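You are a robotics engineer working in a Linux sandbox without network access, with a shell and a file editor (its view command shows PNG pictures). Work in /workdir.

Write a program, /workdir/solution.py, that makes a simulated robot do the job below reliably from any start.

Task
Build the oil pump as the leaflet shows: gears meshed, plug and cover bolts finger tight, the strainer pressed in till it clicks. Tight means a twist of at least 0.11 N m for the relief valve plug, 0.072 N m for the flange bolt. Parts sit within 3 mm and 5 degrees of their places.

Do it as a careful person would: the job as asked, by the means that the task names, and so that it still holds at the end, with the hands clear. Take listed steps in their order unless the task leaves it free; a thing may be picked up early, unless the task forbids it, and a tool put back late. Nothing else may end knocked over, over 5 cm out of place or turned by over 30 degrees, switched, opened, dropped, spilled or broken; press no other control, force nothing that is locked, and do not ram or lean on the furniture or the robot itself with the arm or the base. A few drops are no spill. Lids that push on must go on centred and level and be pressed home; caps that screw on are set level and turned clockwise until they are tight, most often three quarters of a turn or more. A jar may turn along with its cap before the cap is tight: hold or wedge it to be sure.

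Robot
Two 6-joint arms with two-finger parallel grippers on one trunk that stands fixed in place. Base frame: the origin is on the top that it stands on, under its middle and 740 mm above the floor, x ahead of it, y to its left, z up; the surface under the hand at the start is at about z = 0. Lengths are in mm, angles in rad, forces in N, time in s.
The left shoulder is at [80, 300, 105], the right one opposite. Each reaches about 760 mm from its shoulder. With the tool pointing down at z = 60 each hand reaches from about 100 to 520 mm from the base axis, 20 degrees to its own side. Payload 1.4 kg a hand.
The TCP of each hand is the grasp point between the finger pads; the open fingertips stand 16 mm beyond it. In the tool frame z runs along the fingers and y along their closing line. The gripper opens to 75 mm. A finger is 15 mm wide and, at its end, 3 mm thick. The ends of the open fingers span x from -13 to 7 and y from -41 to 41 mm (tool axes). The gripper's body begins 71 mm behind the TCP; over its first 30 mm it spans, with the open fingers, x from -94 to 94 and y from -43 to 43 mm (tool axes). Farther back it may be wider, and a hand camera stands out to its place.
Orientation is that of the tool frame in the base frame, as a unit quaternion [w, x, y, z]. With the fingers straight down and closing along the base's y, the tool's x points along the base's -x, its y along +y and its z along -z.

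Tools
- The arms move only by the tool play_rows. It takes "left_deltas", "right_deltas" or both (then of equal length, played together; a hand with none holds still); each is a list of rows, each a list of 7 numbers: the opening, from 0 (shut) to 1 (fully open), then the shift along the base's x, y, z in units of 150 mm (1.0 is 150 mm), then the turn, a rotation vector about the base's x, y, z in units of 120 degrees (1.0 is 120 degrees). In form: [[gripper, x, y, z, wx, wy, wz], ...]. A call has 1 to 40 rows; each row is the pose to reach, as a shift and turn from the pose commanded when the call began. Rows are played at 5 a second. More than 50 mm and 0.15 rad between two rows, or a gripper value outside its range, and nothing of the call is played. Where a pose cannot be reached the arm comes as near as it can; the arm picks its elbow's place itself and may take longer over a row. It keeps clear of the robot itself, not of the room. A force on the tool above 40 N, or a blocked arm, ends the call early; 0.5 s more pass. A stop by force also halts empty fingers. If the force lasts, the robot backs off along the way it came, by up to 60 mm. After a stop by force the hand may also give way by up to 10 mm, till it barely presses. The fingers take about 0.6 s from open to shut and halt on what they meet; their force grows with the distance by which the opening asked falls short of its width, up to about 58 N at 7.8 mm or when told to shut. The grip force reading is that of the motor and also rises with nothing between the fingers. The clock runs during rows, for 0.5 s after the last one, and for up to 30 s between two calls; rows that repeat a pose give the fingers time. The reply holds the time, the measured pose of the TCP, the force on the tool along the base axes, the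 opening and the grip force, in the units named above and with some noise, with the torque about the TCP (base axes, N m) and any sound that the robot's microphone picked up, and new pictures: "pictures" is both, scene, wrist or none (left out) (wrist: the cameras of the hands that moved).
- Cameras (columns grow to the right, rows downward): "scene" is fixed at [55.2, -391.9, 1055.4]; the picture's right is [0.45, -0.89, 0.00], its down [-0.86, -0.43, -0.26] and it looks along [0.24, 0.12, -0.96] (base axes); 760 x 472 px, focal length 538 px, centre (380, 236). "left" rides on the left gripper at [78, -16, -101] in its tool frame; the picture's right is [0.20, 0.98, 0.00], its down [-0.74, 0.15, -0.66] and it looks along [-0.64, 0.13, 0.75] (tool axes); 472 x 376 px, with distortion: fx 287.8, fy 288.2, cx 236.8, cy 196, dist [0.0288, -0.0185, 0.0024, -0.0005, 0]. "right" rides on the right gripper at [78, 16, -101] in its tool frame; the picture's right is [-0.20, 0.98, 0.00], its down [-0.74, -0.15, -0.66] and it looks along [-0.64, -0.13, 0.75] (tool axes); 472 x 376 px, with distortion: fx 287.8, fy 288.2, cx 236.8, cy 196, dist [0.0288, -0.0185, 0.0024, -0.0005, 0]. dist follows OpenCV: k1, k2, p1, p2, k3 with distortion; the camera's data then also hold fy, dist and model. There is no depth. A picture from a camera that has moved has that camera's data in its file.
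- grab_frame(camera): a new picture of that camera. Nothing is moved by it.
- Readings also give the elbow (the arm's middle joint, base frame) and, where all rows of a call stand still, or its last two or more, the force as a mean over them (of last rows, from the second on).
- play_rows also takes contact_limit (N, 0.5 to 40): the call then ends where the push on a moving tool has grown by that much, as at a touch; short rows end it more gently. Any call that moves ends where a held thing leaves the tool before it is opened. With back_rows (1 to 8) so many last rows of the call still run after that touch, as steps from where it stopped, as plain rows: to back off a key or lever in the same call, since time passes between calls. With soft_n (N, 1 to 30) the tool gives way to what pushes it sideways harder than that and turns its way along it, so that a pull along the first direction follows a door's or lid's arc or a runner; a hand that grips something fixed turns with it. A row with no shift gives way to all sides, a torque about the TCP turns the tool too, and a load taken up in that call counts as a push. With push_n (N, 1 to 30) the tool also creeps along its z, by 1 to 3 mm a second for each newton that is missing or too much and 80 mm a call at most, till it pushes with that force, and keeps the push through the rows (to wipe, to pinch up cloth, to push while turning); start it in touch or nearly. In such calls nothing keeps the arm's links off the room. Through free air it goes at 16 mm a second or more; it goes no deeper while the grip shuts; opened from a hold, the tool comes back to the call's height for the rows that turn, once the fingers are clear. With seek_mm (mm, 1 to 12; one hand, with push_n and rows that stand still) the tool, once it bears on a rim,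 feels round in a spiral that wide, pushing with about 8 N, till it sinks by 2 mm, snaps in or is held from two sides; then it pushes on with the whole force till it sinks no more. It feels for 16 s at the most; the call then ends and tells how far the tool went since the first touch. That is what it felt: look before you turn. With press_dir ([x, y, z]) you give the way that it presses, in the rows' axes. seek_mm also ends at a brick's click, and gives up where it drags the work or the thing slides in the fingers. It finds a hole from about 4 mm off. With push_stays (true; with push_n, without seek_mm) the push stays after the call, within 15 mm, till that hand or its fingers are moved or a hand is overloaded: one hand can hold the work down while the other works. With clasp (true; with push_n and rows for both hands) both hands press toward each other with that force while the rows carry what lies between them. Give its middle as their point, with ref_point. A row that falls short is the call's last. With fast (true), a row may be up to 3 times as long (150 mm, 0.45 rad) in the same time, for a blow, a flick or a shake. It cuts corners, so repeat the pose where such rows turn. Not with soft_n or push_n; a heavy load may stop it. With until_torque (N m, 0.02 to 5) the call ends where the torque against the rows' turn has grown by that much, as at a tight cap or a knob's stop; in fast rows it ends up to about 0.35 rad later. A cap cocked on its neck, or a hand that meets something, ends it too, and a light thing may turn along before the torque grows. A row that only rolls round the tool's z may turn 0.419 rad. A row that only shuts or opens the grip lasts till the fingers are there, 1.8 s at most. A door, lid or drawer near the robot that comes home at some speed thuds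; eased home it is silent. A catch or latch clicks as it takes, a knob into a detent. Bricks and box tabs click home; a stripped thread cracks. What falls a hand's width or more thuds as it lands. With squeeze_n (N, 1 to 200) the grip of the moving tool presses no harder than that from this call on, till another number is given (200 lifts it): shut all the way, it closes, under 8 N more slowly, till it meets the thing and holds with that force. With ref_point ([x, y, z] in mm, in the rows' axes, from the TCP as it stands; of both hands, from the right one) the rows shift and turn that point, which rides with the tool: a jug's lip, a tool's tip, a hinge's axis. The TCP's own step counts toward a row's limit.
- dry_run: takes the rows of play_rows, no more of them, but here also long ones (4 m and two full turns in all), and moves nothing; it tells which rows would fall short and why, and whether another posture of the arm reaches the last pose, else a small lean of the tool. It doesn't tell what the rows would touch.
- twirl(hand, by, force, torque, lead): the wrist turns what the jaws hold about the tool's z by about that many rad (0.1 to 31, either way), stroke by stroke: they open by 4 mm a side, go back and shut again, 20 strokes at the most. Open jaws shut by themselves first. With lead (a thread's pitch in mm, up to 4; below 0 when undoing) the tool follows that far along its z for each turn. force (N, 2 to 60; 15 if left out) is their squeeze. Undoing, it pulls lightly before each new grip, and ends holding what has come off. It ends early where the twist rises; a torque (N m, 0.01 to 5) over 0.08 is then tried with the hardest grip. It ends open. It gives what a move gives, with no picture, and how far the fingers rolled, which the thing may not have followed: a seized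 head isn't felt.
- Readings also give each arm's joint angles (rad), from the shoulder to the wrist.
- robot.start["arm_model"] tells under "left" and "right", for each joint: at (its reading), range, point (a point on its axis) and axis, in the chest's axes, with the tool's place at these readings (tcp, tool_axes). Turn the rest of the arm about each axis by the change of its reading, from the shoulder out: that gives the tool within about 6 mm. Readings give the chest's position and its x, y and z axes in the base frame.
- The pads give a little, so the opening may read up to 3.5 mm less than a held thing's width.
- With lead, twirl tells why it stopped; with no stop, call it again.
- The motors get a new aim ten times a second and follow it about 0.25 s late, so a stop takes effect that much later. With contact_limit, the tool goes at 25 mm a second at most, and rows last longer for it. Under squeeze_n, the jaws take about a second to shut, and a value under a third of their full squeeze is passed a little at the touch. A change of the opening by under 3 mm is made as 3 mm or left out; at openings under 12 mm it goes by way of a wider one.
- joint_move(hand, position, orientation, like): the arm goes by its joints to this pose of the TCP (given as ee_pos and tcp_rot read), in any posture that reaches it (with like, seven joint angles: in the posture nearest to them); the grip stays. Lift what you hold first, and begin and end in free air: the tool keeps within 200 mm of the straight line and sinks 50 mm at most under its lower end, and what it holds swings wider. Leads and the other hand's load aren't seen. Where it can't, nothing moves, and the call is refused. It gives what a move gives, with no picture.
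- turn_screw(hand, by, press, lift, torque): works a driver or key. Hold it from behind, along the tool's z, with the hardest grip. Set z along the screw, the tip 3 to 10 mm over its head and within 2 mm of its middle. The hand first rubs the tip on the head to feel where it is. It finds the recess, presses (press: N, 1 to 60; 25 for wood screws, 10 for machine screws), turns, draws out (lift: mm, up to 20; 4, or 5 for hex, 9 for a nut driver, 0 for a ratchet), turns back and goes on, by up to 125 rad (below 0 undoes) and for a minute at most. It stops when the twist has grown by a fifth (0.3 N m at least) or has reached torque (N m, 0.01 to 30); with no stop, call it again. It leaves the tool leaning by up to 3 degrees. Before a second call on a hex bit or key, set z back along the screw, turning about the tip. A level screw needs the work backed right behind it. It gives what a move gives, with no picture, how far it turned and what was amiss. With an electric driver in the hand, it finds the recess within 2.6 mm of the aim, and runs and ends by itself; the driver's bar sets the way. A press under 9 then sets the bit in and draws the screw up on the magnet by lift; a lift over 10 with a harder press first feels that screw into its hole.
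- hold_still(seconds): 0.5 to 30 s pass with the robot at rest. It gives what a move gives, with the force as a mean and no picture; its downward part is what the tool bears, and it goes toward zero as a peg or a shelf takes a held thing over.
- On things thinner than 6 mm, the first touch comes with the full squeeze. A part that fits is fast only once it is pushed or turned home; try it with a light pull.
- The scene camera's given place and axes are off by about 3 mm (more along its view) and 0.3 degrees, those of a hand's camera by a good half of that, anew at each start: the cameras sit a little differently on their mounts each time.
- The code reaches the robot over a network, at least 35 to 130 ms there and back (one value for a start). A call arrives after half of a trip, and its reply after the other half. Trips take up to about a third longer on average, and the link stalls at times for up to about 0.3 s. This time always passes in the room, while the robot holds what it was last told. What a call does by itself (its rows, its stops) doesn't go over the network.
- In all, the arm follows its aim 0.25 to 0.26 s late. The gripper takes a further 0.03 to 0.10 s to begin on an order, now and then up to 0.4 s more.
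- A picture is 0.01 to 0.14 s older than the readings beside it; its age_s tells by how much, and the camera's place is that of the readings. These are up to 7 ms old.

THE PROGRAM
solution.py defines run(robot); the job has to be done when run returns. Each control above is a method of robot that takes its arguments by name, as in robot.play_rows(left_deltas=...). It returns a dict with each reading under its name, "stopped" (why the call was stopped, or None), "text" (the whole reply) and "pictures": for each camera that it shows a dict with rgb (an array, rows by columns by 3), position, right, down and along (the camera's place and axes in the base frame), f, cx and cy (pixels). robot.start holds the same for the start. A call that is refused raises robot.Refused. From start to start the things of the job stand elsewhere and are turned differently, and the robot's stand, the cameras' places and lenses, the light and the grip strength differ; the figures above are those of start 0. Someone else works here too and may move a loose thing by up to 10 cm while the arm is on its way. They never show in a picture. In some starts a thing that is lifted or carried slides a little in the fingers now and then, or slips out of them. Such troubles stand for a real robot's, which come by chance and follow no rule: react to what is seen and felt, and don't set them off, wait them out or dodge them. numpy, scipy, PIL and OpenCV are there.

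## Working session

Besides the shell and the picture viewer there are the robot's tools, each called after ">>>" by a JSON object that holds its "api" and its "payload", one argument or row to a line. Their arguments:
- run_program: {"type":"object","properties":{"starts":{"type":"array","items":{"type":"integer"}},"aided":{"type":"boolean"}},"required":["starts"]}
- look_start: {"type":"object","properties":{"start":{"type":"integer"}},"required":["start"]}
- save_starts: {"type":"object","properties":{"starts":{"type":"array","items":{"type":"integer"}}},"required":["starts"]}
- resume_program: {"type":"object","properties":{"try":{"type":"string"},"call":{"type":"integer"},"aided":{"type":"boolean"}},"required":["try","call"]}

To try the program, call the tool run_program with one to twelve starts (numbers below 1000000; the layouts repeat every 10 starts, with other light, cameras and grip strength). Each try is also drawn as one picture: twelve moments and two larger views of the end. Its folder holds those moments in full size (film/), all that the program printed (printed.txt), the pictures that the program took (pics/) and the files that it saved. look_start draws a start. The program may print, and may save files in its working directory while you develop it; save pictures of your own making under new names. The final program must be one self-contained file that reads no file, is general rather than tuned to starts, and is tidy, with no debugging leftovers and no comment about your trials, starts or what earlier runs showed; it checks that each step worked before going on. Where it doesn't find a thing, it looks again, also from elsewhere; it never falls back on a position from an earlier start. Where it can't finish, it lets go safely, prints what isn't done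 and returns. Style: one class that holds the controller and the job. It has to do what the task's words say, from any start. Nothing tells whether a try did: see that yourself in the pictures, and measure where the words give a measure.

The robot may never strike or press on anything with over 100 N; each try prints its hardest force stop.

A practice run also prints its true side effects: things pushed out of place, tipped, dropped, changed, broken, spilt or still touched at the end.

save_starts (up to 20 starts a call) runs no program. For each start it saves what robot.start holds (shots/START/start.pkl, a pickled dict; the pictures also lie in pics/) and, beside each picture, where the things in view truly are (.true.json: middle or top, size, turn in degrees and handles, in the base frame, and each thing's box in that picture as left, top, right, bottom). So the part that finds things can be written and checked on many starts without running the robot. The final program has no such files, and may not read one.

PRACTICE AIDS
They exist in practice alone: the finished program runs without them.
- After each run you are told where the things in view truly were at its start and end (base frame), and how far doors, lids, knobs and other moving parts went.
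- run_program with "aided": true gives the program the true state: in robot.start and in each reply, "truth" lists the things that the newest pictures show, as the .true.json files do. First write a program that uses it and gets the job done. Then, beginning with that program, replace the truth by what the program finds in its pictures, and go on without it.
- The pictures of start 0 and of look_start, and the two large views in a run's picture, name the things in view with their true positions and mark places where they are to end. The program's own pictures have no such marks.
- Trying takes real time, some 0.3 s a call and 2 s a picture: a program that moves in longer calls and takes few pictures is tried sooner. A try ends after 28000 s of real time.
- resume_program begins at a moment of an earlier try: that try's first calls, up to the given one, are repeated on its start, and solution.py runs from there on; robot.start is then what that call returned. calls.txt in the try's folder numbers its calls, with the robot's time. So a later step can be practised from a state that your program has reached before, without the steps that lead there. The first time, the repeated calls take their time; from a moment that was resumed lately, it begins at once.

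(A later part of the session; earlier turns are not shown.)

View /workdir/runs/002_start5/pics/000_scene.png

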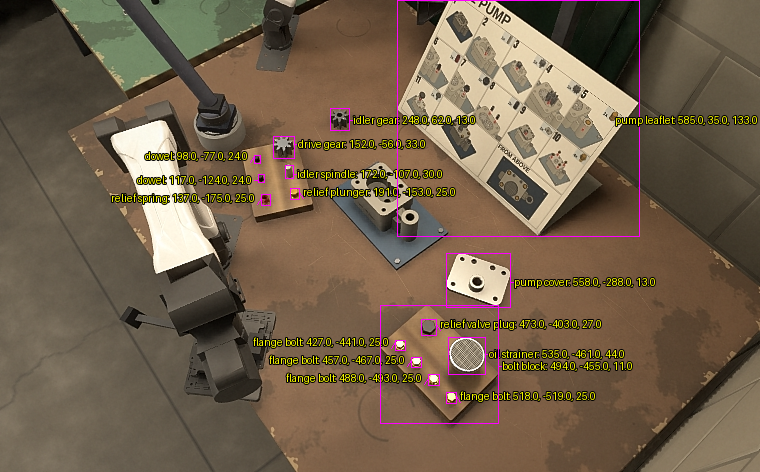

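```bash
cd /workdir; ls -R runs; python3 -c "
from PIL import Image
W=Image.new('RGB',(1520,1416))
for j,i in enumerate([11,12,13,14,15,16]):
    W.paste(Image.open(f'shots/{i}/pics/000_scene.png'),((j%2)*760,(j//2)*472))
W.save('v/m0.png')
"; python3 -c "
import pickle
for i in list(range(10))+list(range(11,20)):
    d=pickle.load(open(f'shots/{i}/start.pkl','rb'))
    p=d['pictures']['scene'];print(i,p['position'],p['along'],p['f'],p['rgb'].shape, {k:v for k,v in d['pictures']['right'].items() if k in ('f','fy','cx','cy','dist')})
"
```

```text
runs:
002_start5

runs/002_start5:
pics

runs/002_start5/pics:
000_left.json
000_left.png
000_right.json
000_right.png
000_scene.json
000_scene.png
0 [  55.2 -391.9 1055.4] [ 0.2364  0.1191 -0.9643] 538.2 (472, 760, 3) {'f': 287.8, 'cx': 236.8, 'cy': 196.0, 'fy': 288.2, 'dist': array([ 0.0288, -0.0185,  0.0024, -0.0005,  0.    ])}
1 [-244.8 -162.   934.5] [ 0.5791 -0.0081 -0.8152] 538.7 (472, 760, 3) {'f': 287.8, 'cx': 236.8, 'cy': 196.0, 'fy': 288.2, 'dist': array([ 0.0288, -0.0185,  0.0024, -0.0005,  0.    ])}
2 [  61.3 -379.1 1040. ] [ 0.2475  0.1491 -0.9573] 551.0 (472, 760, 3) {'f': 287.8, 'cx': 236.8, 'cy': 196.0, 'fy': 288.2, 'dist': array([ 0.0288, -0.0185,  0.0024, -0.0005,  0.    ])}
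3 [-775.5  112.7  839.8] [ 0.8411 -0.1898 -0.5064] 648.4 (472, 760, 3) {'f': 287.8, 'cx': 236.8, 'cy': 196.0, 'fy': 288.2, 'dist': array([ 0.0288, -0.0185,  0.0024, -0.0005,  0.    ])}
4 [ 426.9 -724.5  959.2] [-0.1272  0.4753 -0.8706] 648.4 (472, 760, 3) {'f': 287.8, 'cx': 236.8, 'cy': 196.0, 'fy': 288.2, 'dist': array([ 0.0288, -0.0185,  0.0024, -0.0005,  0.    ])}
5 [ 435.7 -785.1  970.5] [-0.0567  0.5067 -0.8603] 579.8 (472, 760, 3) {'f': 287.8, 'cx': 236.8, 'cy': 196.0, 'fy': 288.2, 'dist': array([ 0.0288, -0.0185,  0.0024, -0.0005,  0.    ])}
6 [-564.3  240.3  999.2] [ 0.6691 -0.3312 -0.6653] 648.4 (472, 760, 3) {'f': 287.8, 'cx': 236.8, 'cy': 196.0, 'fy': 288.2, 'dist': array([ 0.0288, -0.0185,  0.0024, -0.0005,  0.    ])}
7 [-415.8  135.9  732.3] [ 0.7225 -0.31   -0.618 ] 648.4 (472, 760, 3) {'f': 287.8, 'cx': 236.8, 'cy': 196.0, 'fy': 288.2, 'dist': array([ 0.0288, -0.0185,  0.0024, -0.0005,  0.    ])}
8 [ 428.5 -803.5  964.2] [-0.0437  0.5672 -0.8224] 602.6 (472, 760, 3) {'f': 287.8, 'cx': 236.8, 'cy': 196.0, 'fy': 288.2, 'dist': array([ 0.0288, -0.0185,  0.0024, -0.0005,  0.    ])}
9 [-315.7  215.2  706.7] [ 0.7045 -0.4049 -0.5828] 591.7 (472, 760, 3) {'f': 287.8, 'cx': 236.8, 'cy': 196.0, 'fy': 288.2, 'dist': array([ 0.0288, -0.0185,  0.0024, -0.0005,  0.    ])}
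11 [-308.  -159.   876.9] [ 0.6576 -0.0988 -0.7468] 581.2 (472, 760, 3) {'f': 287.8, 'cx': 236.8, 'cy': 196.0, 'fy': 288.2, 'dist': array([ 0.0288, -0.0185,  0.0024, -0.0005,  0.    ])}
12 [-310.5  229.1  672.5] [ 0.701  -0.42   -0.5764] 648.4 (472, 760, 3) {'f': 287.8, 'cx': 236.8, 'cy': 196.0, 'fy': 288.2, 'dist': array([ 0.0288, -0.0185,  0.0024, -0.0005,  0.    ])}
13 [-462.3  -29.6  725.2] [ 0.8118 -0.1129 -0.5729] 648.4 (472, 760, 3) {'f': 287.8, 'cx': 236.8, 'cy': 196.0, 'fy': 288.2, 'dist': array([ 0.0288, -0.0185,  0.0024, -0.0005,  0.    ])}
14 [-739.5 -174.6  876.9] [ 0.8272  0.006  -0.5619] 648.4 (472, 760, 3) {'f': 287.8, 'cx': 236.8, 'cy': 196.0, 'fy': 288.2, 'dist': array([ 0.0288, -0.0185,  0.0024, -0.0005,  0.    ])}
15 [-896.   -70.1  532.1] [ 0.9544 -0.0665 -0.291 ] 648.4 (472, 760, 3) {'f': 287.8, 'cx': 236.8, 'cy': 196.0, 'fy': 288.2, 'dist': array([ 0.0288, -0.0185,  0.0024, -0.0005,  0.    ])}
16 [-696.4  182.   865.7] [ 0.7801 -0.2467 -0.5749] 648.4 (472, 760, 3) {'f': 287.8, 'cx': 236.8, 'cy': 196.0, 'fy': 288.2, 'dist': array([ 0.0288, -0.0185,  0.0024, -0.0005,  0.    ])}
17 [ 159.5 -336.8 1106. ] [ 0.1826  0.163  -0.9696] 637.8 (472, 760, 3) {'f': 287.8, 'cx': 236.8, 'cy': 196.0, 'fy': 288.2, 'dist': array([ 0.0288, -0.0185,  0.0024, -0.0005,  0.    ])}
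18 [-292.  -223.9  989.3] [ 0.5813 -0.0063 -0.8137] 579.3 (472, 760, 3) {'f': 287.8, 'cx': 236.8, 'cy': 196.0, 'fy': 288.2, 'dist': array([ 0.0288, -0.0185,  0.0024, -0.0005,  0.    ])}
19 [-293.  -191.8  900.1] [ 0.6354 -0.0228 -0.7718] 530.0 (472, 760, 3) {'f': 287.8, 'cx': 236.8, 'cy': 196.0, 'fy': 288.2, 'dist': array([ 0.0288, -0.0185,  0.0024, -0.0005,  0.    ])}
```

View /workdir/v/m0.png

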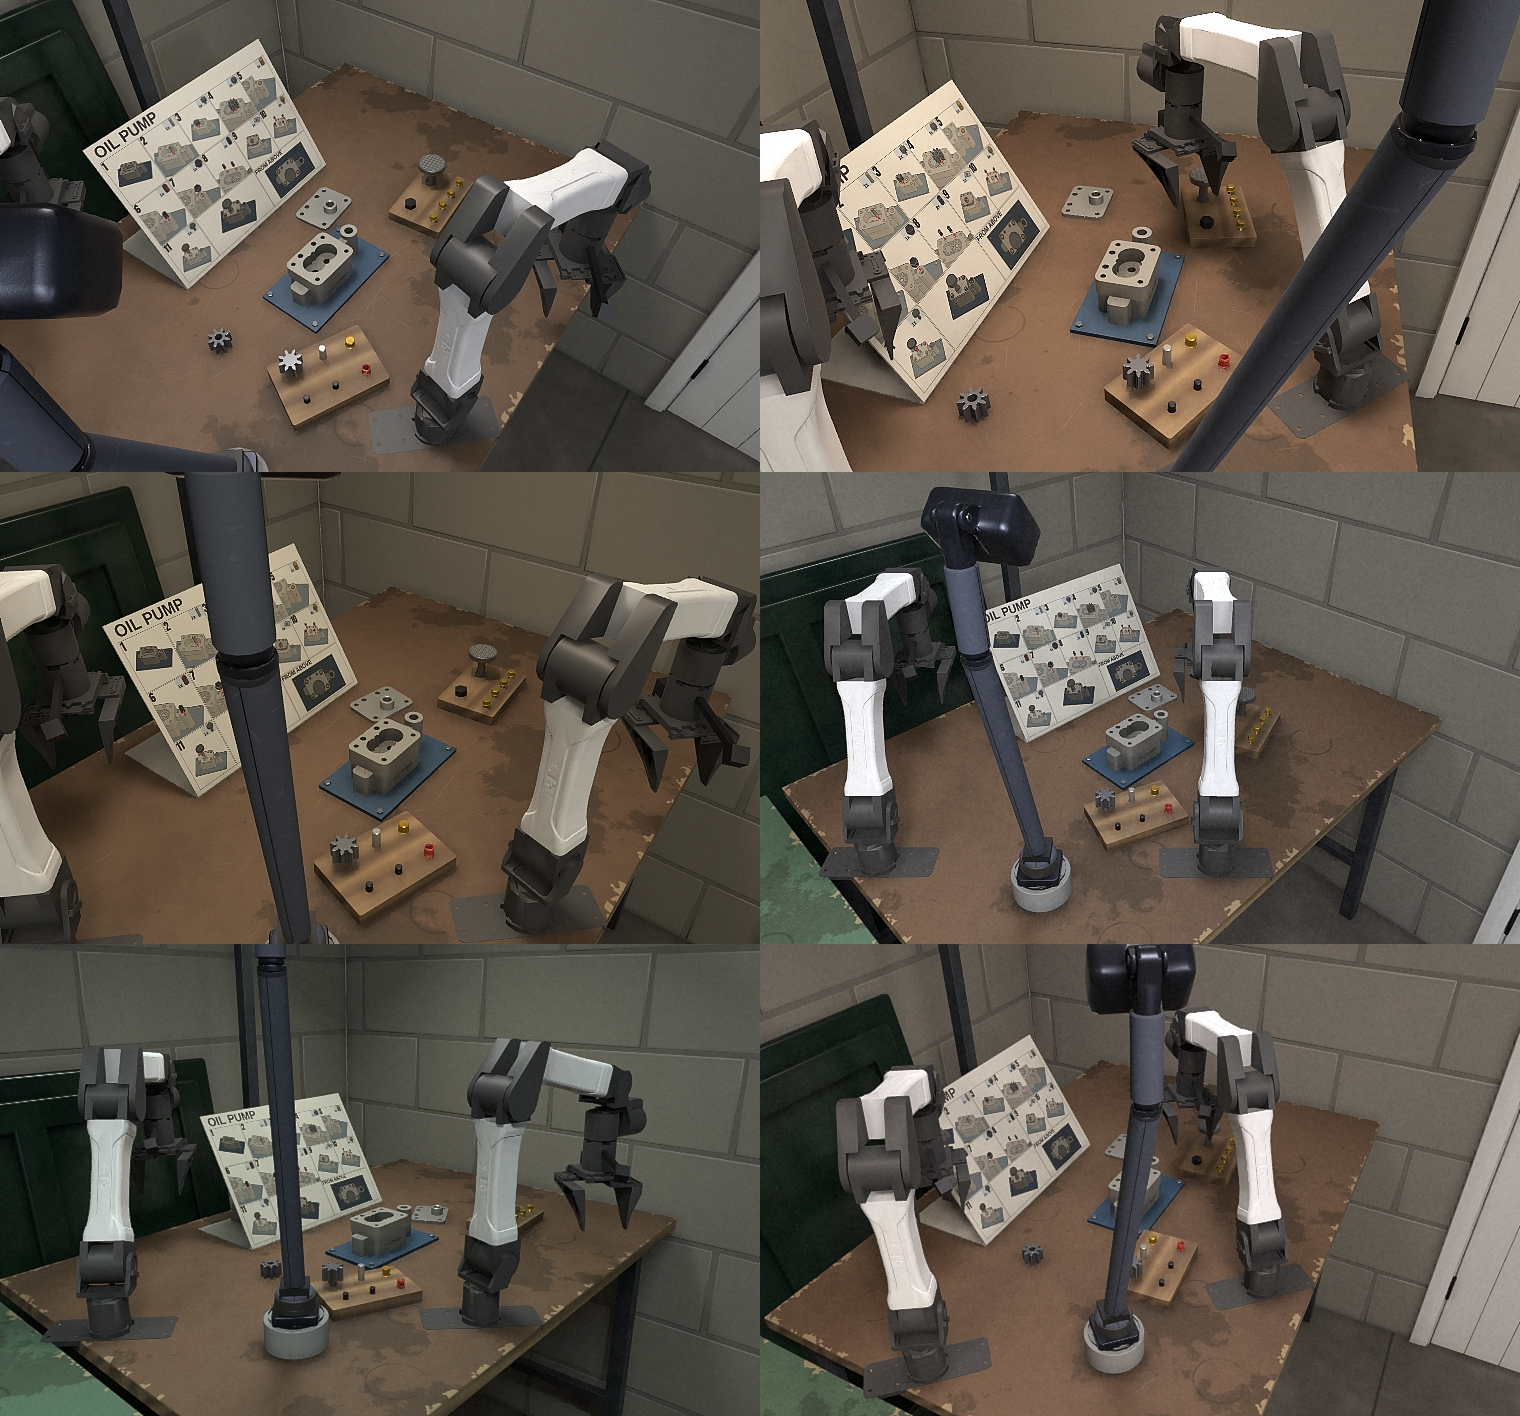

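```bash
cd /workdir; mkdir -p dev; cat > dev/kin.py <<'EOF'
import numpy as np
from scipy.spatial.transform import Rotation as Rot
def rv(v): return Rot.from_rotvec(v).as_matrix()
def logm(R): return Rot.from_matrix(R).as_rotvec()
def quat(q): return Rot.from_quat([q[1],q[2],q[3],q[0]]).as_matrix()
def T(R=np.eye(3),p=(0,0,0)):
    M=np.eye(4); M[:3,:3]=R; M[:3,3]=p; return M
J=[0,1,3,4,5,6]
class Arm:
    def __init__(s,start,hand):
        m=start['arm_model'][hand]; c=np.array(start['chest position'])
        s.at=np.array(m['at'])[J]; s.rng=np.array(m['range'])[J]
        s.pt=np.array(m['point'])[J]+c; s.ax=np.array(m['axis'])[J]; s.ax/=np.linalg.norm(s.ax,axis=1)[:,None]
        U,_,V=np.linalg.svd(np.array(m['tool_axes']).T)
        s.T0=T(U@V,np.array(m['tcp'])+c)
    def fk(s,q,full=False):
        M=np.eye(4); P=[];A=[]
        for i in range(6):
            P.append(M[:3,:3]@s.pt[i]+M[:3,3]); A.append(M[:3,:3]@s.ax[i])
            R=rv(s.ax[i]*(q[i]-s.at[i])); M=M@T(R,s.pt[i]-R@s.pt[i])
        M=M@s.T0
        return (M,np.array(P),np.array(A)) if full else M
    def ik(s,G,q=None):
        q=s.at.copy() if q is None else np.array(q,float)
        for _ in range(80):
            M,P,A=s.fk(q,True)
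            e=np.r_[G[:3,3]-M[:3,3],200*logm(G[:3,:3]@M[:3,:3].T)]
            if np.linalg.norm(e)<0.01: break
            Jm=np.r_[np.cross(A,M[:3,3]-P).T,200*A.T]
            d=np.linalg.solve(Jm.T@Jm+25*np.eye(6),Jm.T@e)
            q=np.clip(q+d*min(1,0.3/np.abs(d).max()),s.rng[:,0],s.rng[:,1])
        return q,np.linalg.norm(e)
DOWN=np.diag([-1.,1,-1])
def ori(yaw,lean=0): return rv([0,0,yaw])@rv([0,-lean,0])@DOWN
EOF
python3 -c "
import sys; sys.path.insert(0,'dev')
from kin import *
import pickle,json
d=pickle.load(open('shots/0/start.pkl','rb'))
a=Arm(d,'right')
for roll in (0,45,90):
  for lean in (0,10,20,30,40):
    out=[]
    for z in (15,40,80,120,160,200):
        ok=[r for r in range(60,720,10) if a.ik(T(ori(0,np.radians(lean))@rv([0,0,np.radians(roll)]),[60+r,-300,z]))[1]<0.5]
        out.append((min(ok),max(ok)) if ok else None)
    print(roll,lean,out)
import cv2
for i in range(10):
    d=pickle.load(open(f'shots/{i}/start.pkl','rb')); p=d['pictures']['scene']
    h=cv2.cvtColor(p['rgb'],cv2.COLOR_RGB2HSV)
    m=(h[...,0]>90)&(h[...,0]<115)&(h[...,1]>60)&(h[...,2]>45)
    v,u=np.nonzero(m)
    r=np.outer((u-p['cx'])/p['f'],p['right'])+np.outer((v-p['cy'])/p['f'],p['down'])+p['along']
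    X=p['position']+r*((5-p['position'][2])/r[:,2])[:,None]
    X=X[(X[:,0]>200)&(X[:,0]<600)&(abs(X[:,1]+150)<200)]
    rc=cv2.minAreaRect(X[:,:2].astype(np.float32)); print(i,np.round(rc[0]),np.round(rc[1]),round(rc[2]))
"

```

```text
0 0 [(60, 460), (60, 450), (60, 430), (60, 390), (130, 320), None]
0 10 [(60, 510), (60, 500), (60, 480), (60, 450), (90, 410), (160, 350)]
0 20 [(60, 550), (60, 540), (60, 530), (60, 510), (70, 480), (110, 440)]
0 30 [(60, 590), (60, 590), (60, 570), (60, 550), (60, 530), (80, 500)]
0 40 [(110, 640), (90, 630), (60, 620), (60, 600), (60, 580), (60, 550)]
45 0 [(60, 470), (60, 460), (60, 440), (70, 400), (140, 330), None]
45 10 [(60, 520), (60, 510), (60, 490), (60, 470), (100, 430), (170, 360)]
45 20 [(60, 560), (60, 550), (60, 540), (60, 520), (80, 490), (120, 460)]
45 30 [(60, 610), (60, 600), (70, 580), (80, 570), (90, 540), (100, 510)]
45 40 [(80, 650), (90, 640), (90, 630), (100, 610), (100, 590), (110, 570)]
90 0 [(60, 510), (60, 490), (60, 470), (90, 430), (160, 360), None]
90 10 [(60, 550), (60, 540), (60, 530), (80, 500), (120, 460), (180, 400)]
90 20 [(60, 590), (60, 590), (70, 570), (90, 550), (110, 530), (140, 490)]
90 30 [(60, 640), (60, 630), (90, 620), (100, 600), (110, 580), (130, 550)]
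90 40 [(60, 680), (60, 670), (110, 660), (120, 640), (120, 630), (130, 600)]
0 [0. 0.] [0. 0.] 0
1 [0. 0.] [0. 0.] 0
2 [0. 0.] [0. 0.] 0
3 [ 334. -197.] [15.  0.] 174
4 [0. 0.] [0. 0.] 0
5 [0. 0.] [0. 0.] 0
6 [ 379. -176.] [117. 211.] 44
7 [ 336. -115.] [109.  84.] 45
8 [ 274. -110.] [42. 12.] 68
9 [ 350. -188.] [ 43. 219.] 36
```

```bash
cd /workdir; cat > dev/base.py <<'EOF'
import pickle, os, time
class Rig:
    def __init__(s,robot):
        s.r=robot; s.last=robot.start; s.log=[]; s.arm={h:Arm(robot.start,h) for h in ('left','right')} if 'arm_model' in robot.start else None
        s.cmd={h:s.pose(h) for h in ('left','right')}; s.grip={'left':1.,'right':1.}
    def pose(s,h='right'): return T(quat(s.last[h+'_tcp_rot']),s.last[h+'_ee_pos'])
    def call(s,name,tag='',**k):
        s.last=getattr(s.r,name)(**k); s.log.append((name,tag,k,s.last,{h:c.copy() for h,c in s.cmd.items()})); return s.last
    def move(s,G,h='right',grip=None,step=30,hold=0,tag='',**k):
        C=s.cmd[h]; d=G[:3,3]-C[:3,3]; w=logm(G[:3,:3]@C[:3,:3].T)
        if grip is not None: s.grip[h]=grip
        n=max(1,int(np.ceil(max(np.linalg.norm(d)/step,np.linalg.norm(w)/0.12))))
        rows=[[s.grip[h],*(d*min(1,(i+1)/n)/150),*(w*min(1,(i+1)/n)/np.radians(120))] for i in range(n+hold)]
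        s.cmd[h]=G.copy()
        r=s.call('play_rows',tag,**{h+'_deltas':[[float(x) for x in r] for r in rows]},**k)
        if r['stopped']: print('STOP',tag,r['stopped'])
        return r
    def save(s):
        pickle.dump((s.r.start,s.log),open('log.pkl','wb'))
EOF
cat > dev/e1.py <<'EOF'
def run(robot):
    g=Rig(robot)
    print(os.getcwd(), os.listdir('.'), os.path.exists('/workdir/dev/kin.py'), [m for m in dir(robot) if m[0]!='_'])
    def view(p,yaw,lean,tag,pics='wrist'):
        G=T(ori(np.radians(yaw),np.radians(lean)),p)
        q,e=g.arm['right'].ik(G)
        if e>1: print(tag,'unreachable',e); return
        r=g.move(G,hold=2,pictures=pics,tag=tag)
        M=g.pose(); print(tag,np.round(M[:3,3]-G[:3,3],1),np.round(np.degrees(logm(M[:3,:3]@G[:3,:3].T)),2),r['right_force'],r['time_s'])
        return r
    try:
        r=view((380,-290,160),0,0,'up'); print(r['text'])
        view((370,-200,150),20,0,'p1')
        view((390,-190,130),20,0,'p2')
        view((390,-190,130),-40,0,'p3')
        view((400,-220,125),-80,0,'p4')
        view((380,-170,125),80,0,'p5')
        view((350,-190,130),20,-20,'p6')
        view((340,-200,180),20,10,'p7')
        view((380,-60,210),50,30,'l1')
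        view((440,-130,210),50,30,'l2')
        view((350,0,190),50,30,'l3')
        view((400,-60,150),50,30,'l4')
        view((250,-40,160),50,0,'g1')
        view((200,-80,130),60,0,'b1')
        view((200,-100,110),20,0,'b2')
        view((300,-200,170),20,0,'m')
        view((540,-260,130),0,25,'c1')
        view((590,-254,90),0,30,'c2')
        view((470,-410,140),-15,15,'bb1')
        view((440,-420,120),-15,0,'bb2',pics='both')
    finally: g.save()
EOF
cat dev/kin.py dev/base.py dev/e1.py > solution.py
```

```text
(no output)
```

>>> {"api": "run_program", "payload": {
  "starts": [0],
  "aided": true
}}

```text
start 0: the program ran to its end; ended at 41 s after 18 calls; force stops 0; side effects: none; picture: runs/003_start0/film.png
truly, at the start (base frame, mm): idler spindle middle [186.0, -94.0, 30.0], turned -53.0 degrees; drive gear middle [153.0, -50.0, 33.0], turned -53.0 degrees; idler gear middle [225.0, 8.0, 13.0], turned -65.0 degrees; relief plunger middle [216.0, -134.0, 25.0], turned -53.0 degrees; relief spring middle [170.0, -169.0, 25.0], turned -53.0 degrees; pump cover middle [601.0, -254.0, 13.0], turned -34.0 degrees; dowel middle [107.0, -85.0, 24.0], turned -53.0 degrees; dowel middle [137.0, -125.0, 24.0], turned -53.0 degrees; relief valve plug middle [411.0, -375.0, 27.0], turned -14.0 degrees; oil strainer middle [493.0, -398.0, 44.0], turned -14.0 degrees; flange bolt middle [387.0, -428.0, 25.0], turned -14.0 degrees; flange bolt middle [426.0, -438.0, 25.0], turned 3.0 degrees; flange bolt middle [465.0, -448.0, 25.0], turned 20.0 degrees; flange bolt middle [504.0, -457.0, 25.0], turned 37.0 degrees; bolt block middle [453.0, -411.0, 11.0], turned -14.0 degrees; pump leaflet middle [499.0, 80.0, 133.0], turned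 -47.0 degrees
truly, at the end (base frame, mm): idler spindle middle [186.0, -94.0, 30.0], turned -53.0 degrees; drive gear middle [153.0, -50.0, 33.0], turned -53.0 degrees; idler gear middle [225.0, 8.0, 13.0], turned -65.0 degrees; relief plunger middle [216.0, -134.0, 25.0], turned -53.0 degrees; relief spring middle [170.0, -169.0, 25.0], turned -53.0 degrees; pump cover middle [601.0, -254.0, 13.0], turned -34.0 degrees; dowel middle [107.0, -85.0, 24.0], turned -53.0 degrees; dowel middle [137.0, -125.0, 24.0], turned -53.0 degrees; oil strainer middle [493.0, -398.0, 44.0], turned -14.0 degrees; flange bolt middle [387.0, -428.0, 25.0], turned -14.0 degrees; flange bolt middle [426.0, -438.0, 25.0], turned 3.0 degrees; flange bolt middle [465.0, -448.0, 25.0], turned 20.0 degrees; flange bolt middle [504.0, -457.0, 25.0], turned 37.0 degrees; bolt block middle [453.0, -411.0, 11.0], turned -14.0 degrees; pump leaflet middle [499.0, 80.0, 133.0], turned -47.0 degrees
/workdir/runs/003_start0 ['.link', 'solution.py', 'printed.txt', 'pics'] True ['Refused', 'start']
up [ 0.   0.4 -1.8] [0.46 0.23 0.11] [0.2, -1.1, -3.2] 1.5
time_s: 1.5
left_ee_pos: [399.8, 297.4, 115.6]
left_tcp_rot: [0.004, 0.004, 1.0, -0.004]
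left_force: [-0.1, 0.1, -0.1]
left_mean force: [-0.28, 0.1, -0.42]
left_wrist_torque: [-0.01, 0.01, 0.01]
left_gripper_width: 75.0
left_finger_force: 0.1
left_joint angles: [0.003, 0.428, 0.0, 1.339, 1.365, 1.562, -0.005]
left_elbow: [190.1, 299.1, 345.0]
right_ee_pos: [380.0, -289.6, 158.2]
right_tcp_rot: [-0.002, -0.001, 1.0, 0.004]
right_force: [0.2, -1.1, -3.2]
right_mean force: [0.34, -0.67, -2.43]
right_wrist_torque: [0.04, -0.04, 0.07]
right_gripper_width: 75.0
right_finger_force: 0.1
right_joint angles: [0.024, 0.377, 0.0, 1.244, 1.524, 1.564, 0.023]
right_elbow: [177.1, -296.9, 351.0]
right joints allow a turn about the tool's z of: [2.094, -2.094]
chest position: [0.0, -0.2, 105.2]
chest axes: [[1.0, 0.0, 0.0], [0.0, 1.0, 0.0], [0.0, 0.0, 1.0]]
p1 [-3.4  1.1 -0.5] [ 0.28  0.4  -0.55] [-6.6, -2.6, -3.2] 3.3
p2 [-3.7  0.6  0.6] [ 0.28  0.4  -0.19] [-5.4, -2.0, -2.9] 4.5
p3 [-0.9  1.3 -0.4] [0.27 0.75 0.48] [6.0, 1.3, 2.0] 7.2
p4 [-0.8  1.5 -0.8] [0.19 0.59 0.55] [4.5, 1.3, 2.2] 9.4
p5 [-1.9 -0.4 -1. ] [ 0.13  0.56 -0.55] [6.0, 2.7, 1.3] 15.2
p6 unreachable 102.08167523771404
p7 [-1.2  1.3 -1.3] [0.22 0.36 0.62] [5.2, 2.0, 3.3] 18.0
l1 [-0.9 -3.  -0.8] [-0.66  0.49 -0.54] [-0.5, -0.3, 0.3] 20.1
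l2 [ 3.7 -2.2  0.4] [-0.21 -0.47 -0.56] [-7.0, -2.6, -4.8] 21.9
l3 [-3.4 -1.   1.6] [-0.36  0.46  0.83] [0.8, 0.5, 2.7] 24.1
l4 [-0.4 -1.7 -1.8] [-0.74  0.48 -0.71] [3.8, 2.9, 2.3] 25.7
g1 [-0.8  1.6  0.4] [0.62 0.03 0.41] [-4.4, -6.2, -3.4] 27.9
b1 [-0.3  0.4 -0.6] [-0.24  0.65 -0.82] [4.1, 3.8, 1.7] 29.5
b2 [-0.7 -0.6  0.4] [-0.08  0.45  0.62] [2.2, 4.6, 1.5] 31.6
m [1.4 1.  0.3] [ 0.21 -0.54 -0.42] [-4.6, -1.8, -3.5] 33.8
c1 [-2.5  0.   2. ] [0.35 0.51 0.55] [-1.5, 0.2, 2.2] 36.6
c2 [-4.1  0.2  0.2] [0.07 0.82 0.61] [-9.6, -1.6, -1.4] 38.2
bb1 [ 2.  -1.1 -3.6] [-0.26  0.2  -0.45] [2.0, 0.7, -2.6] 40.5
bb2 unreachable 10.44657241633509
```

```bash
cd /workdir; ls runs/003_start0 runs/003_start0/pics | head -60; cat > dev/mos.py <<'EOF'
import sys,glob
from PIL import Image, ImageDraw
# usage: mos.py out cols scale files...
out,cols,sc=sys.argv[1],int(sys.argv[2]),float(sys.argv[3]); fs=sys.argv[4:]
ims=[Image.open(f).convert('RGB') for f in fs]
w,h=int(max(i.width for i in ims)*sc),int(max(i.height for i in ims)*sc)
W=Image.new('RGB',(w*cols,h*((len(ims)+cols-1)//cols)))
for j,(i,f) in enumerate(zip(ims,fs)):
    i=i.resize((int(i.width*sc),int(i.height*sc)),Image.BICUBIC); ImageDraw.Draw(i).text((3,3),f.split('/')[-1],fill=(255,255,0))
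    W.paste(i,((j%cols)*w,(j//cols)*h))
W.save(out)
EOF
python3 dev/mos.py v/a.png 3 1.2 $(ls runs/003_start0/pics/*right.png | sed -n 2,10p); python3 dev/mos.py v/b.png 3 1.2 $(ls runs/003_start0/pics/*right.png | sed -n 11,19p)
```

```text
runs/003_start0:
calls.txt
film
film.png
log.pkl
pics
printed.txt
solution.py

runs/003_start0/pics:
000_left.json
000_left.png
000_right.json
000_right.png
000_scene.json
000_scene.png
001_right.json
001_right.png
002_right.json
002_right.png
003_right.json
003_right.png
004_right.json
004_right.png
006_right.json
006_right.png
007_right.json
007_right.png
009_right.json
009_right.png
010_right.json
010_right.png
011_right.json
011_right.png
013_right.json
013_right.png
014_right.json
014_right.png
015_right.json
015_right.png
017_right.json
017_right.png
018_right.json
018_right.png
019_right.json
019_right.png
021_right.json
021_right.png
022_right.json
022_right.png
023_right.json
023_right.png
```

View /workdir/v/a.png

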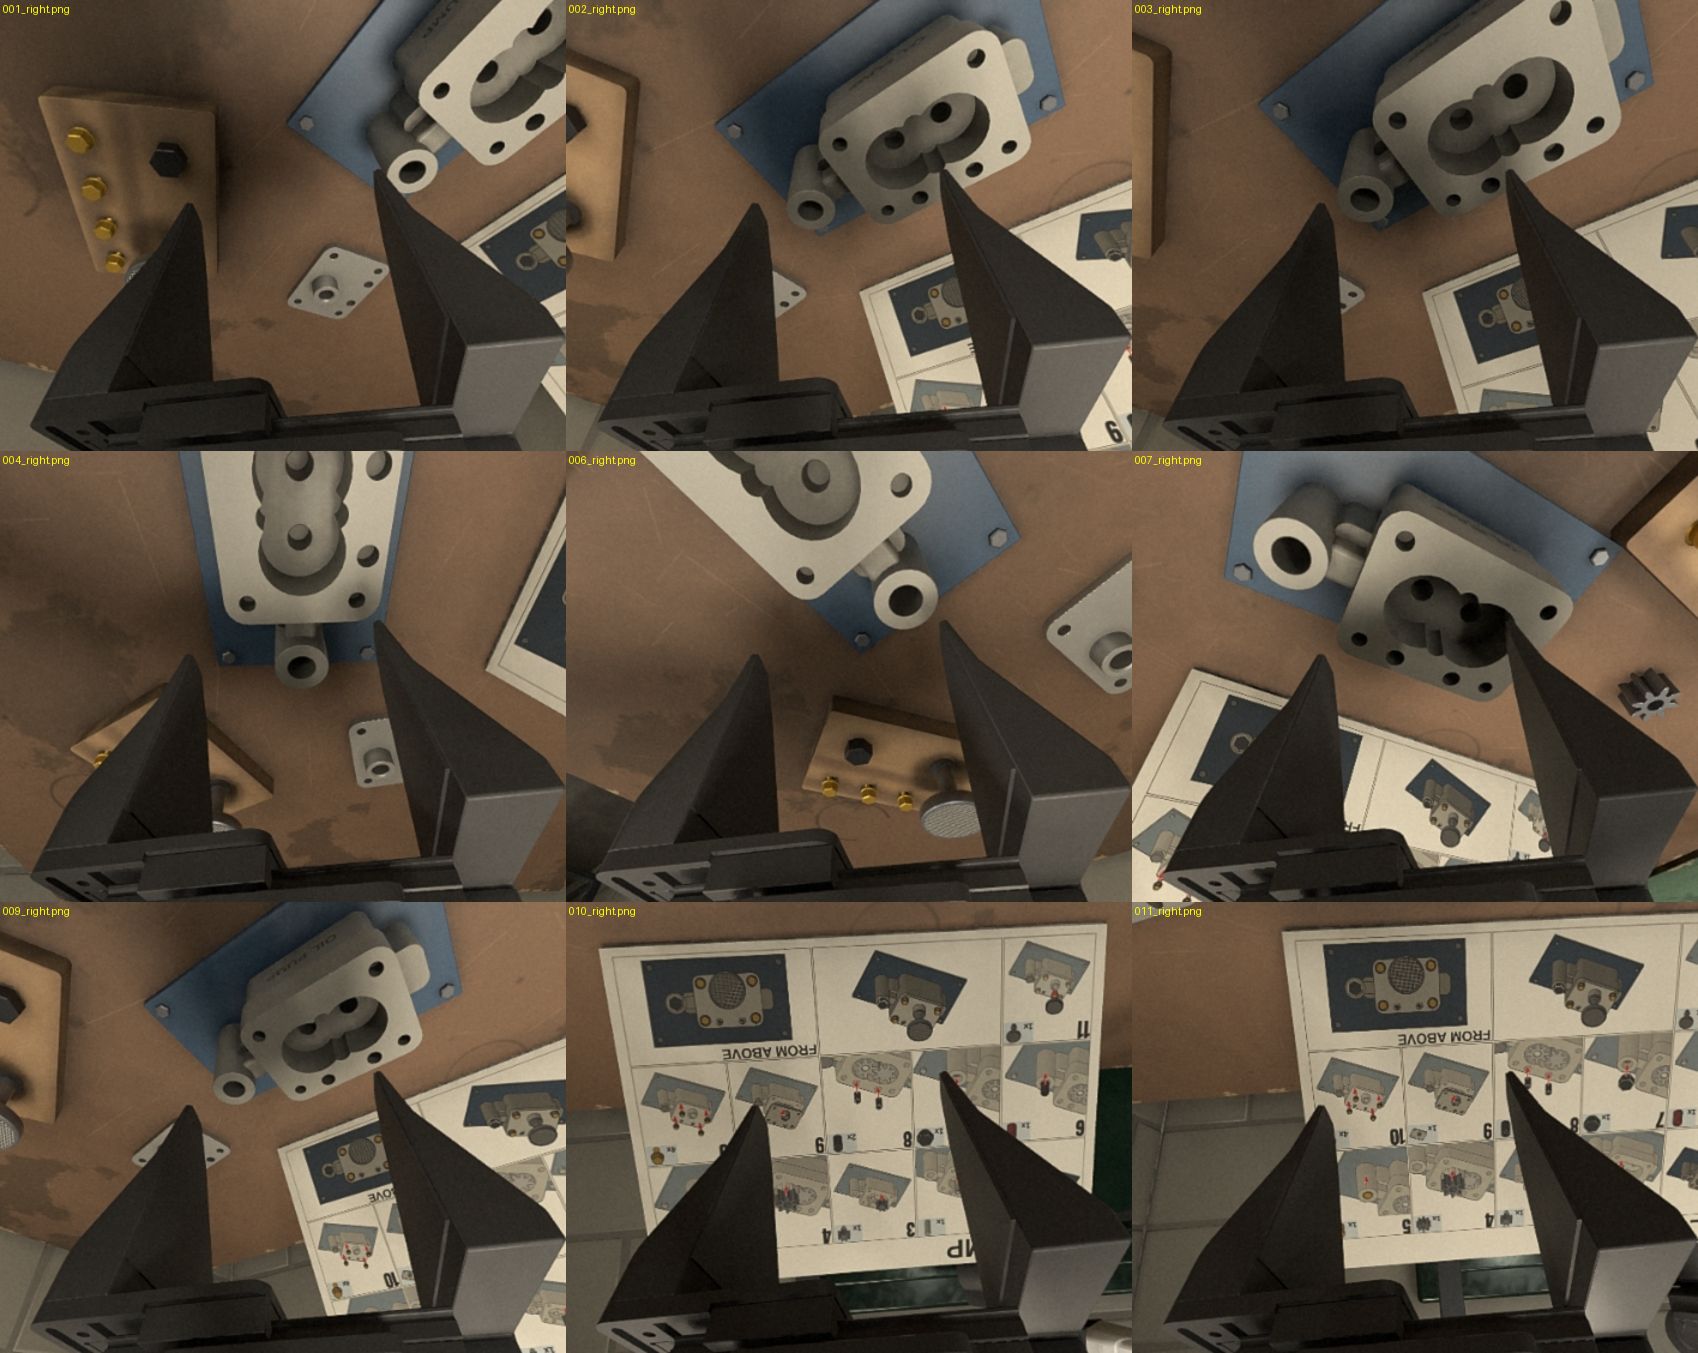

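View /workdir/v/b.png

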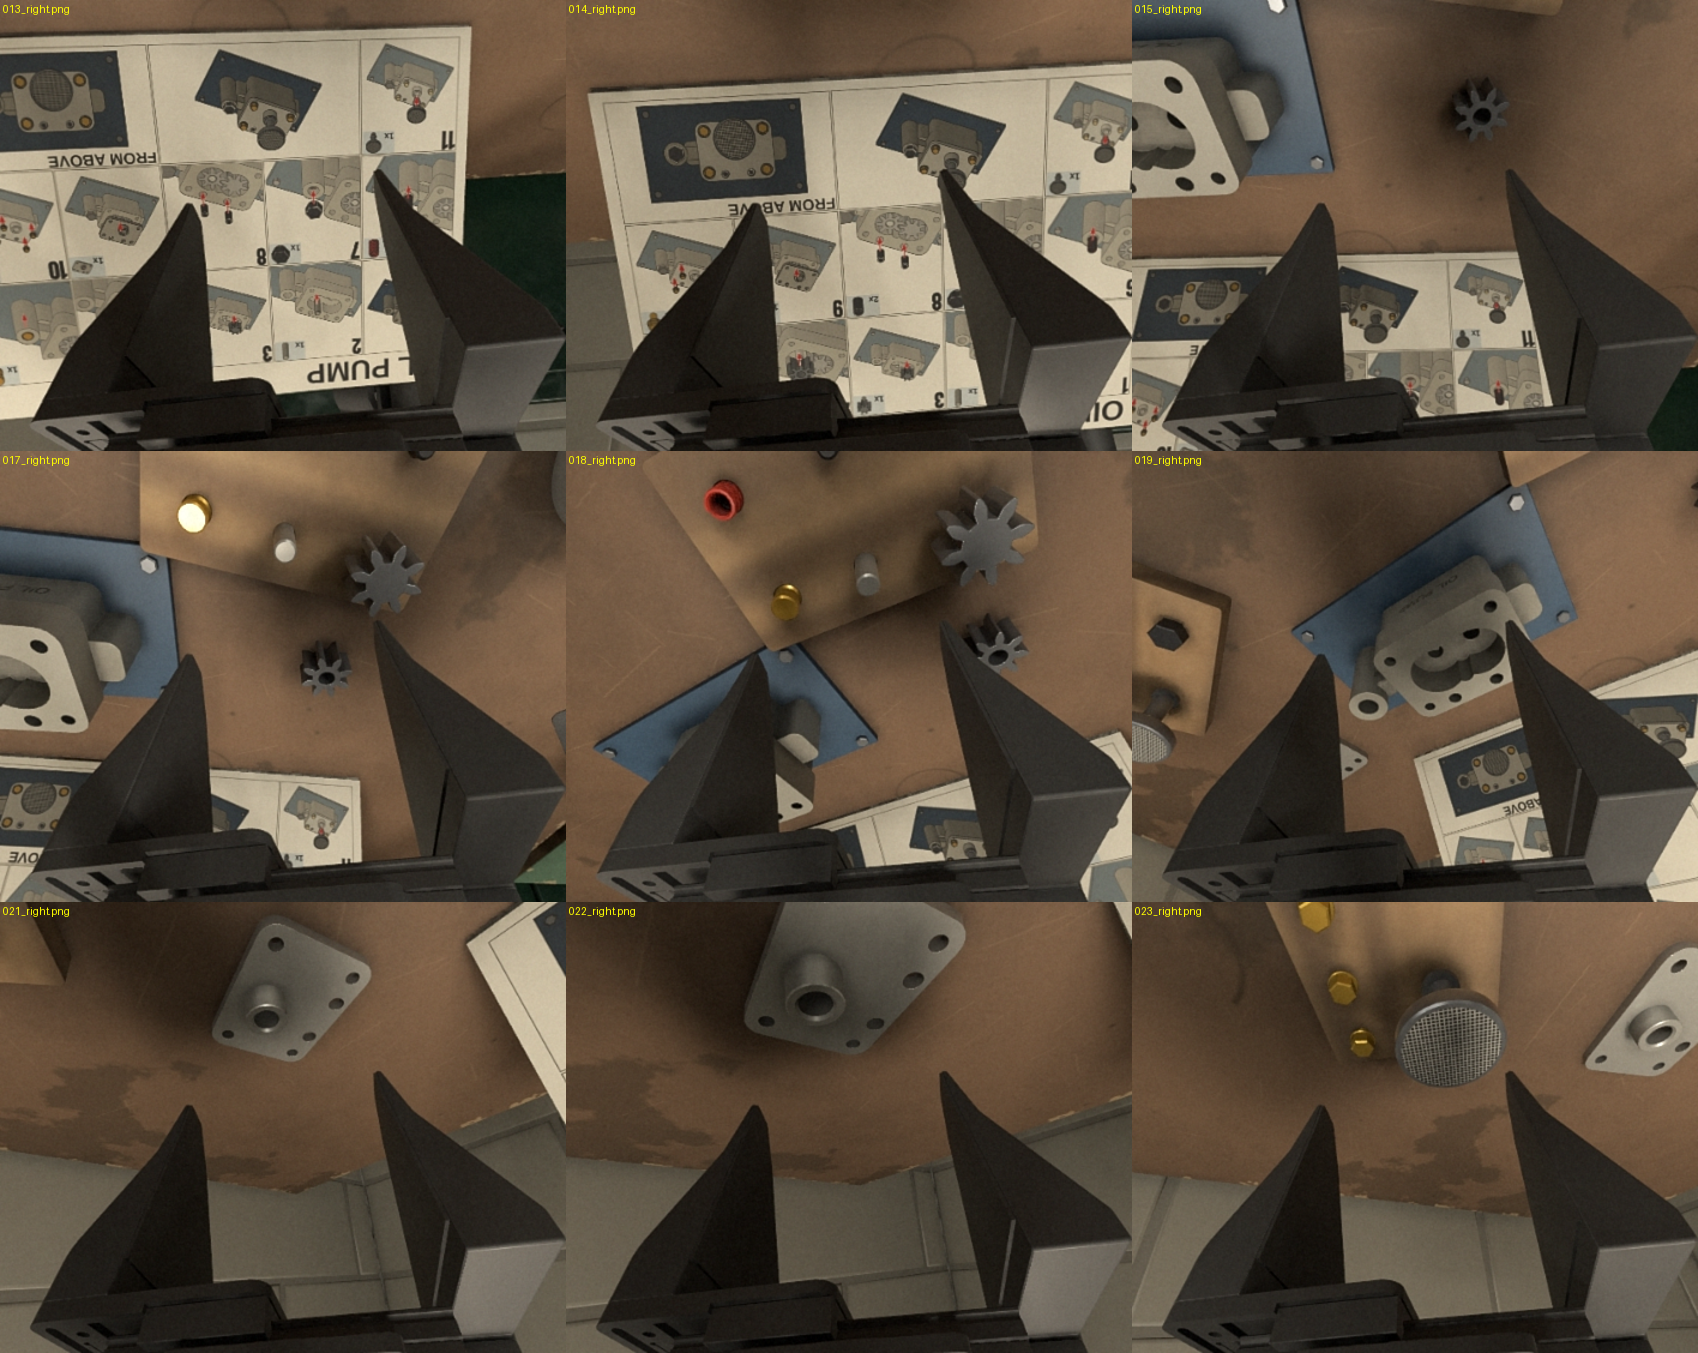

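```bash
cd /workdir; python3 -c "
from PIL import Image
P='runs/003_start0/pics/'
W=Image.new('RGB',(1700,1300))
W.paste(Image.open(P+'013_right.png').crop((0,20,400,330)).rotate(180).resize((850,650),Image.LANCZOS),(0,0))
W.paste(Image.open(P+'011_right.png').crop((110,10,472,310)).rotate(180).resize((850,650),Image.LANCZOS),(850,0))
W.paste(Image.open(P+'018_right.png').crop((90,0,410,220)).resize((850,584),Image.LANCZOS),(0,650))
W.paste(Image.open(P+'004_right.png').crop((110,0,400,220)).resize((850,645),Image.LANCZOS),(850,650))
W.save('v/a.png')"
```

```text
(no output)
```

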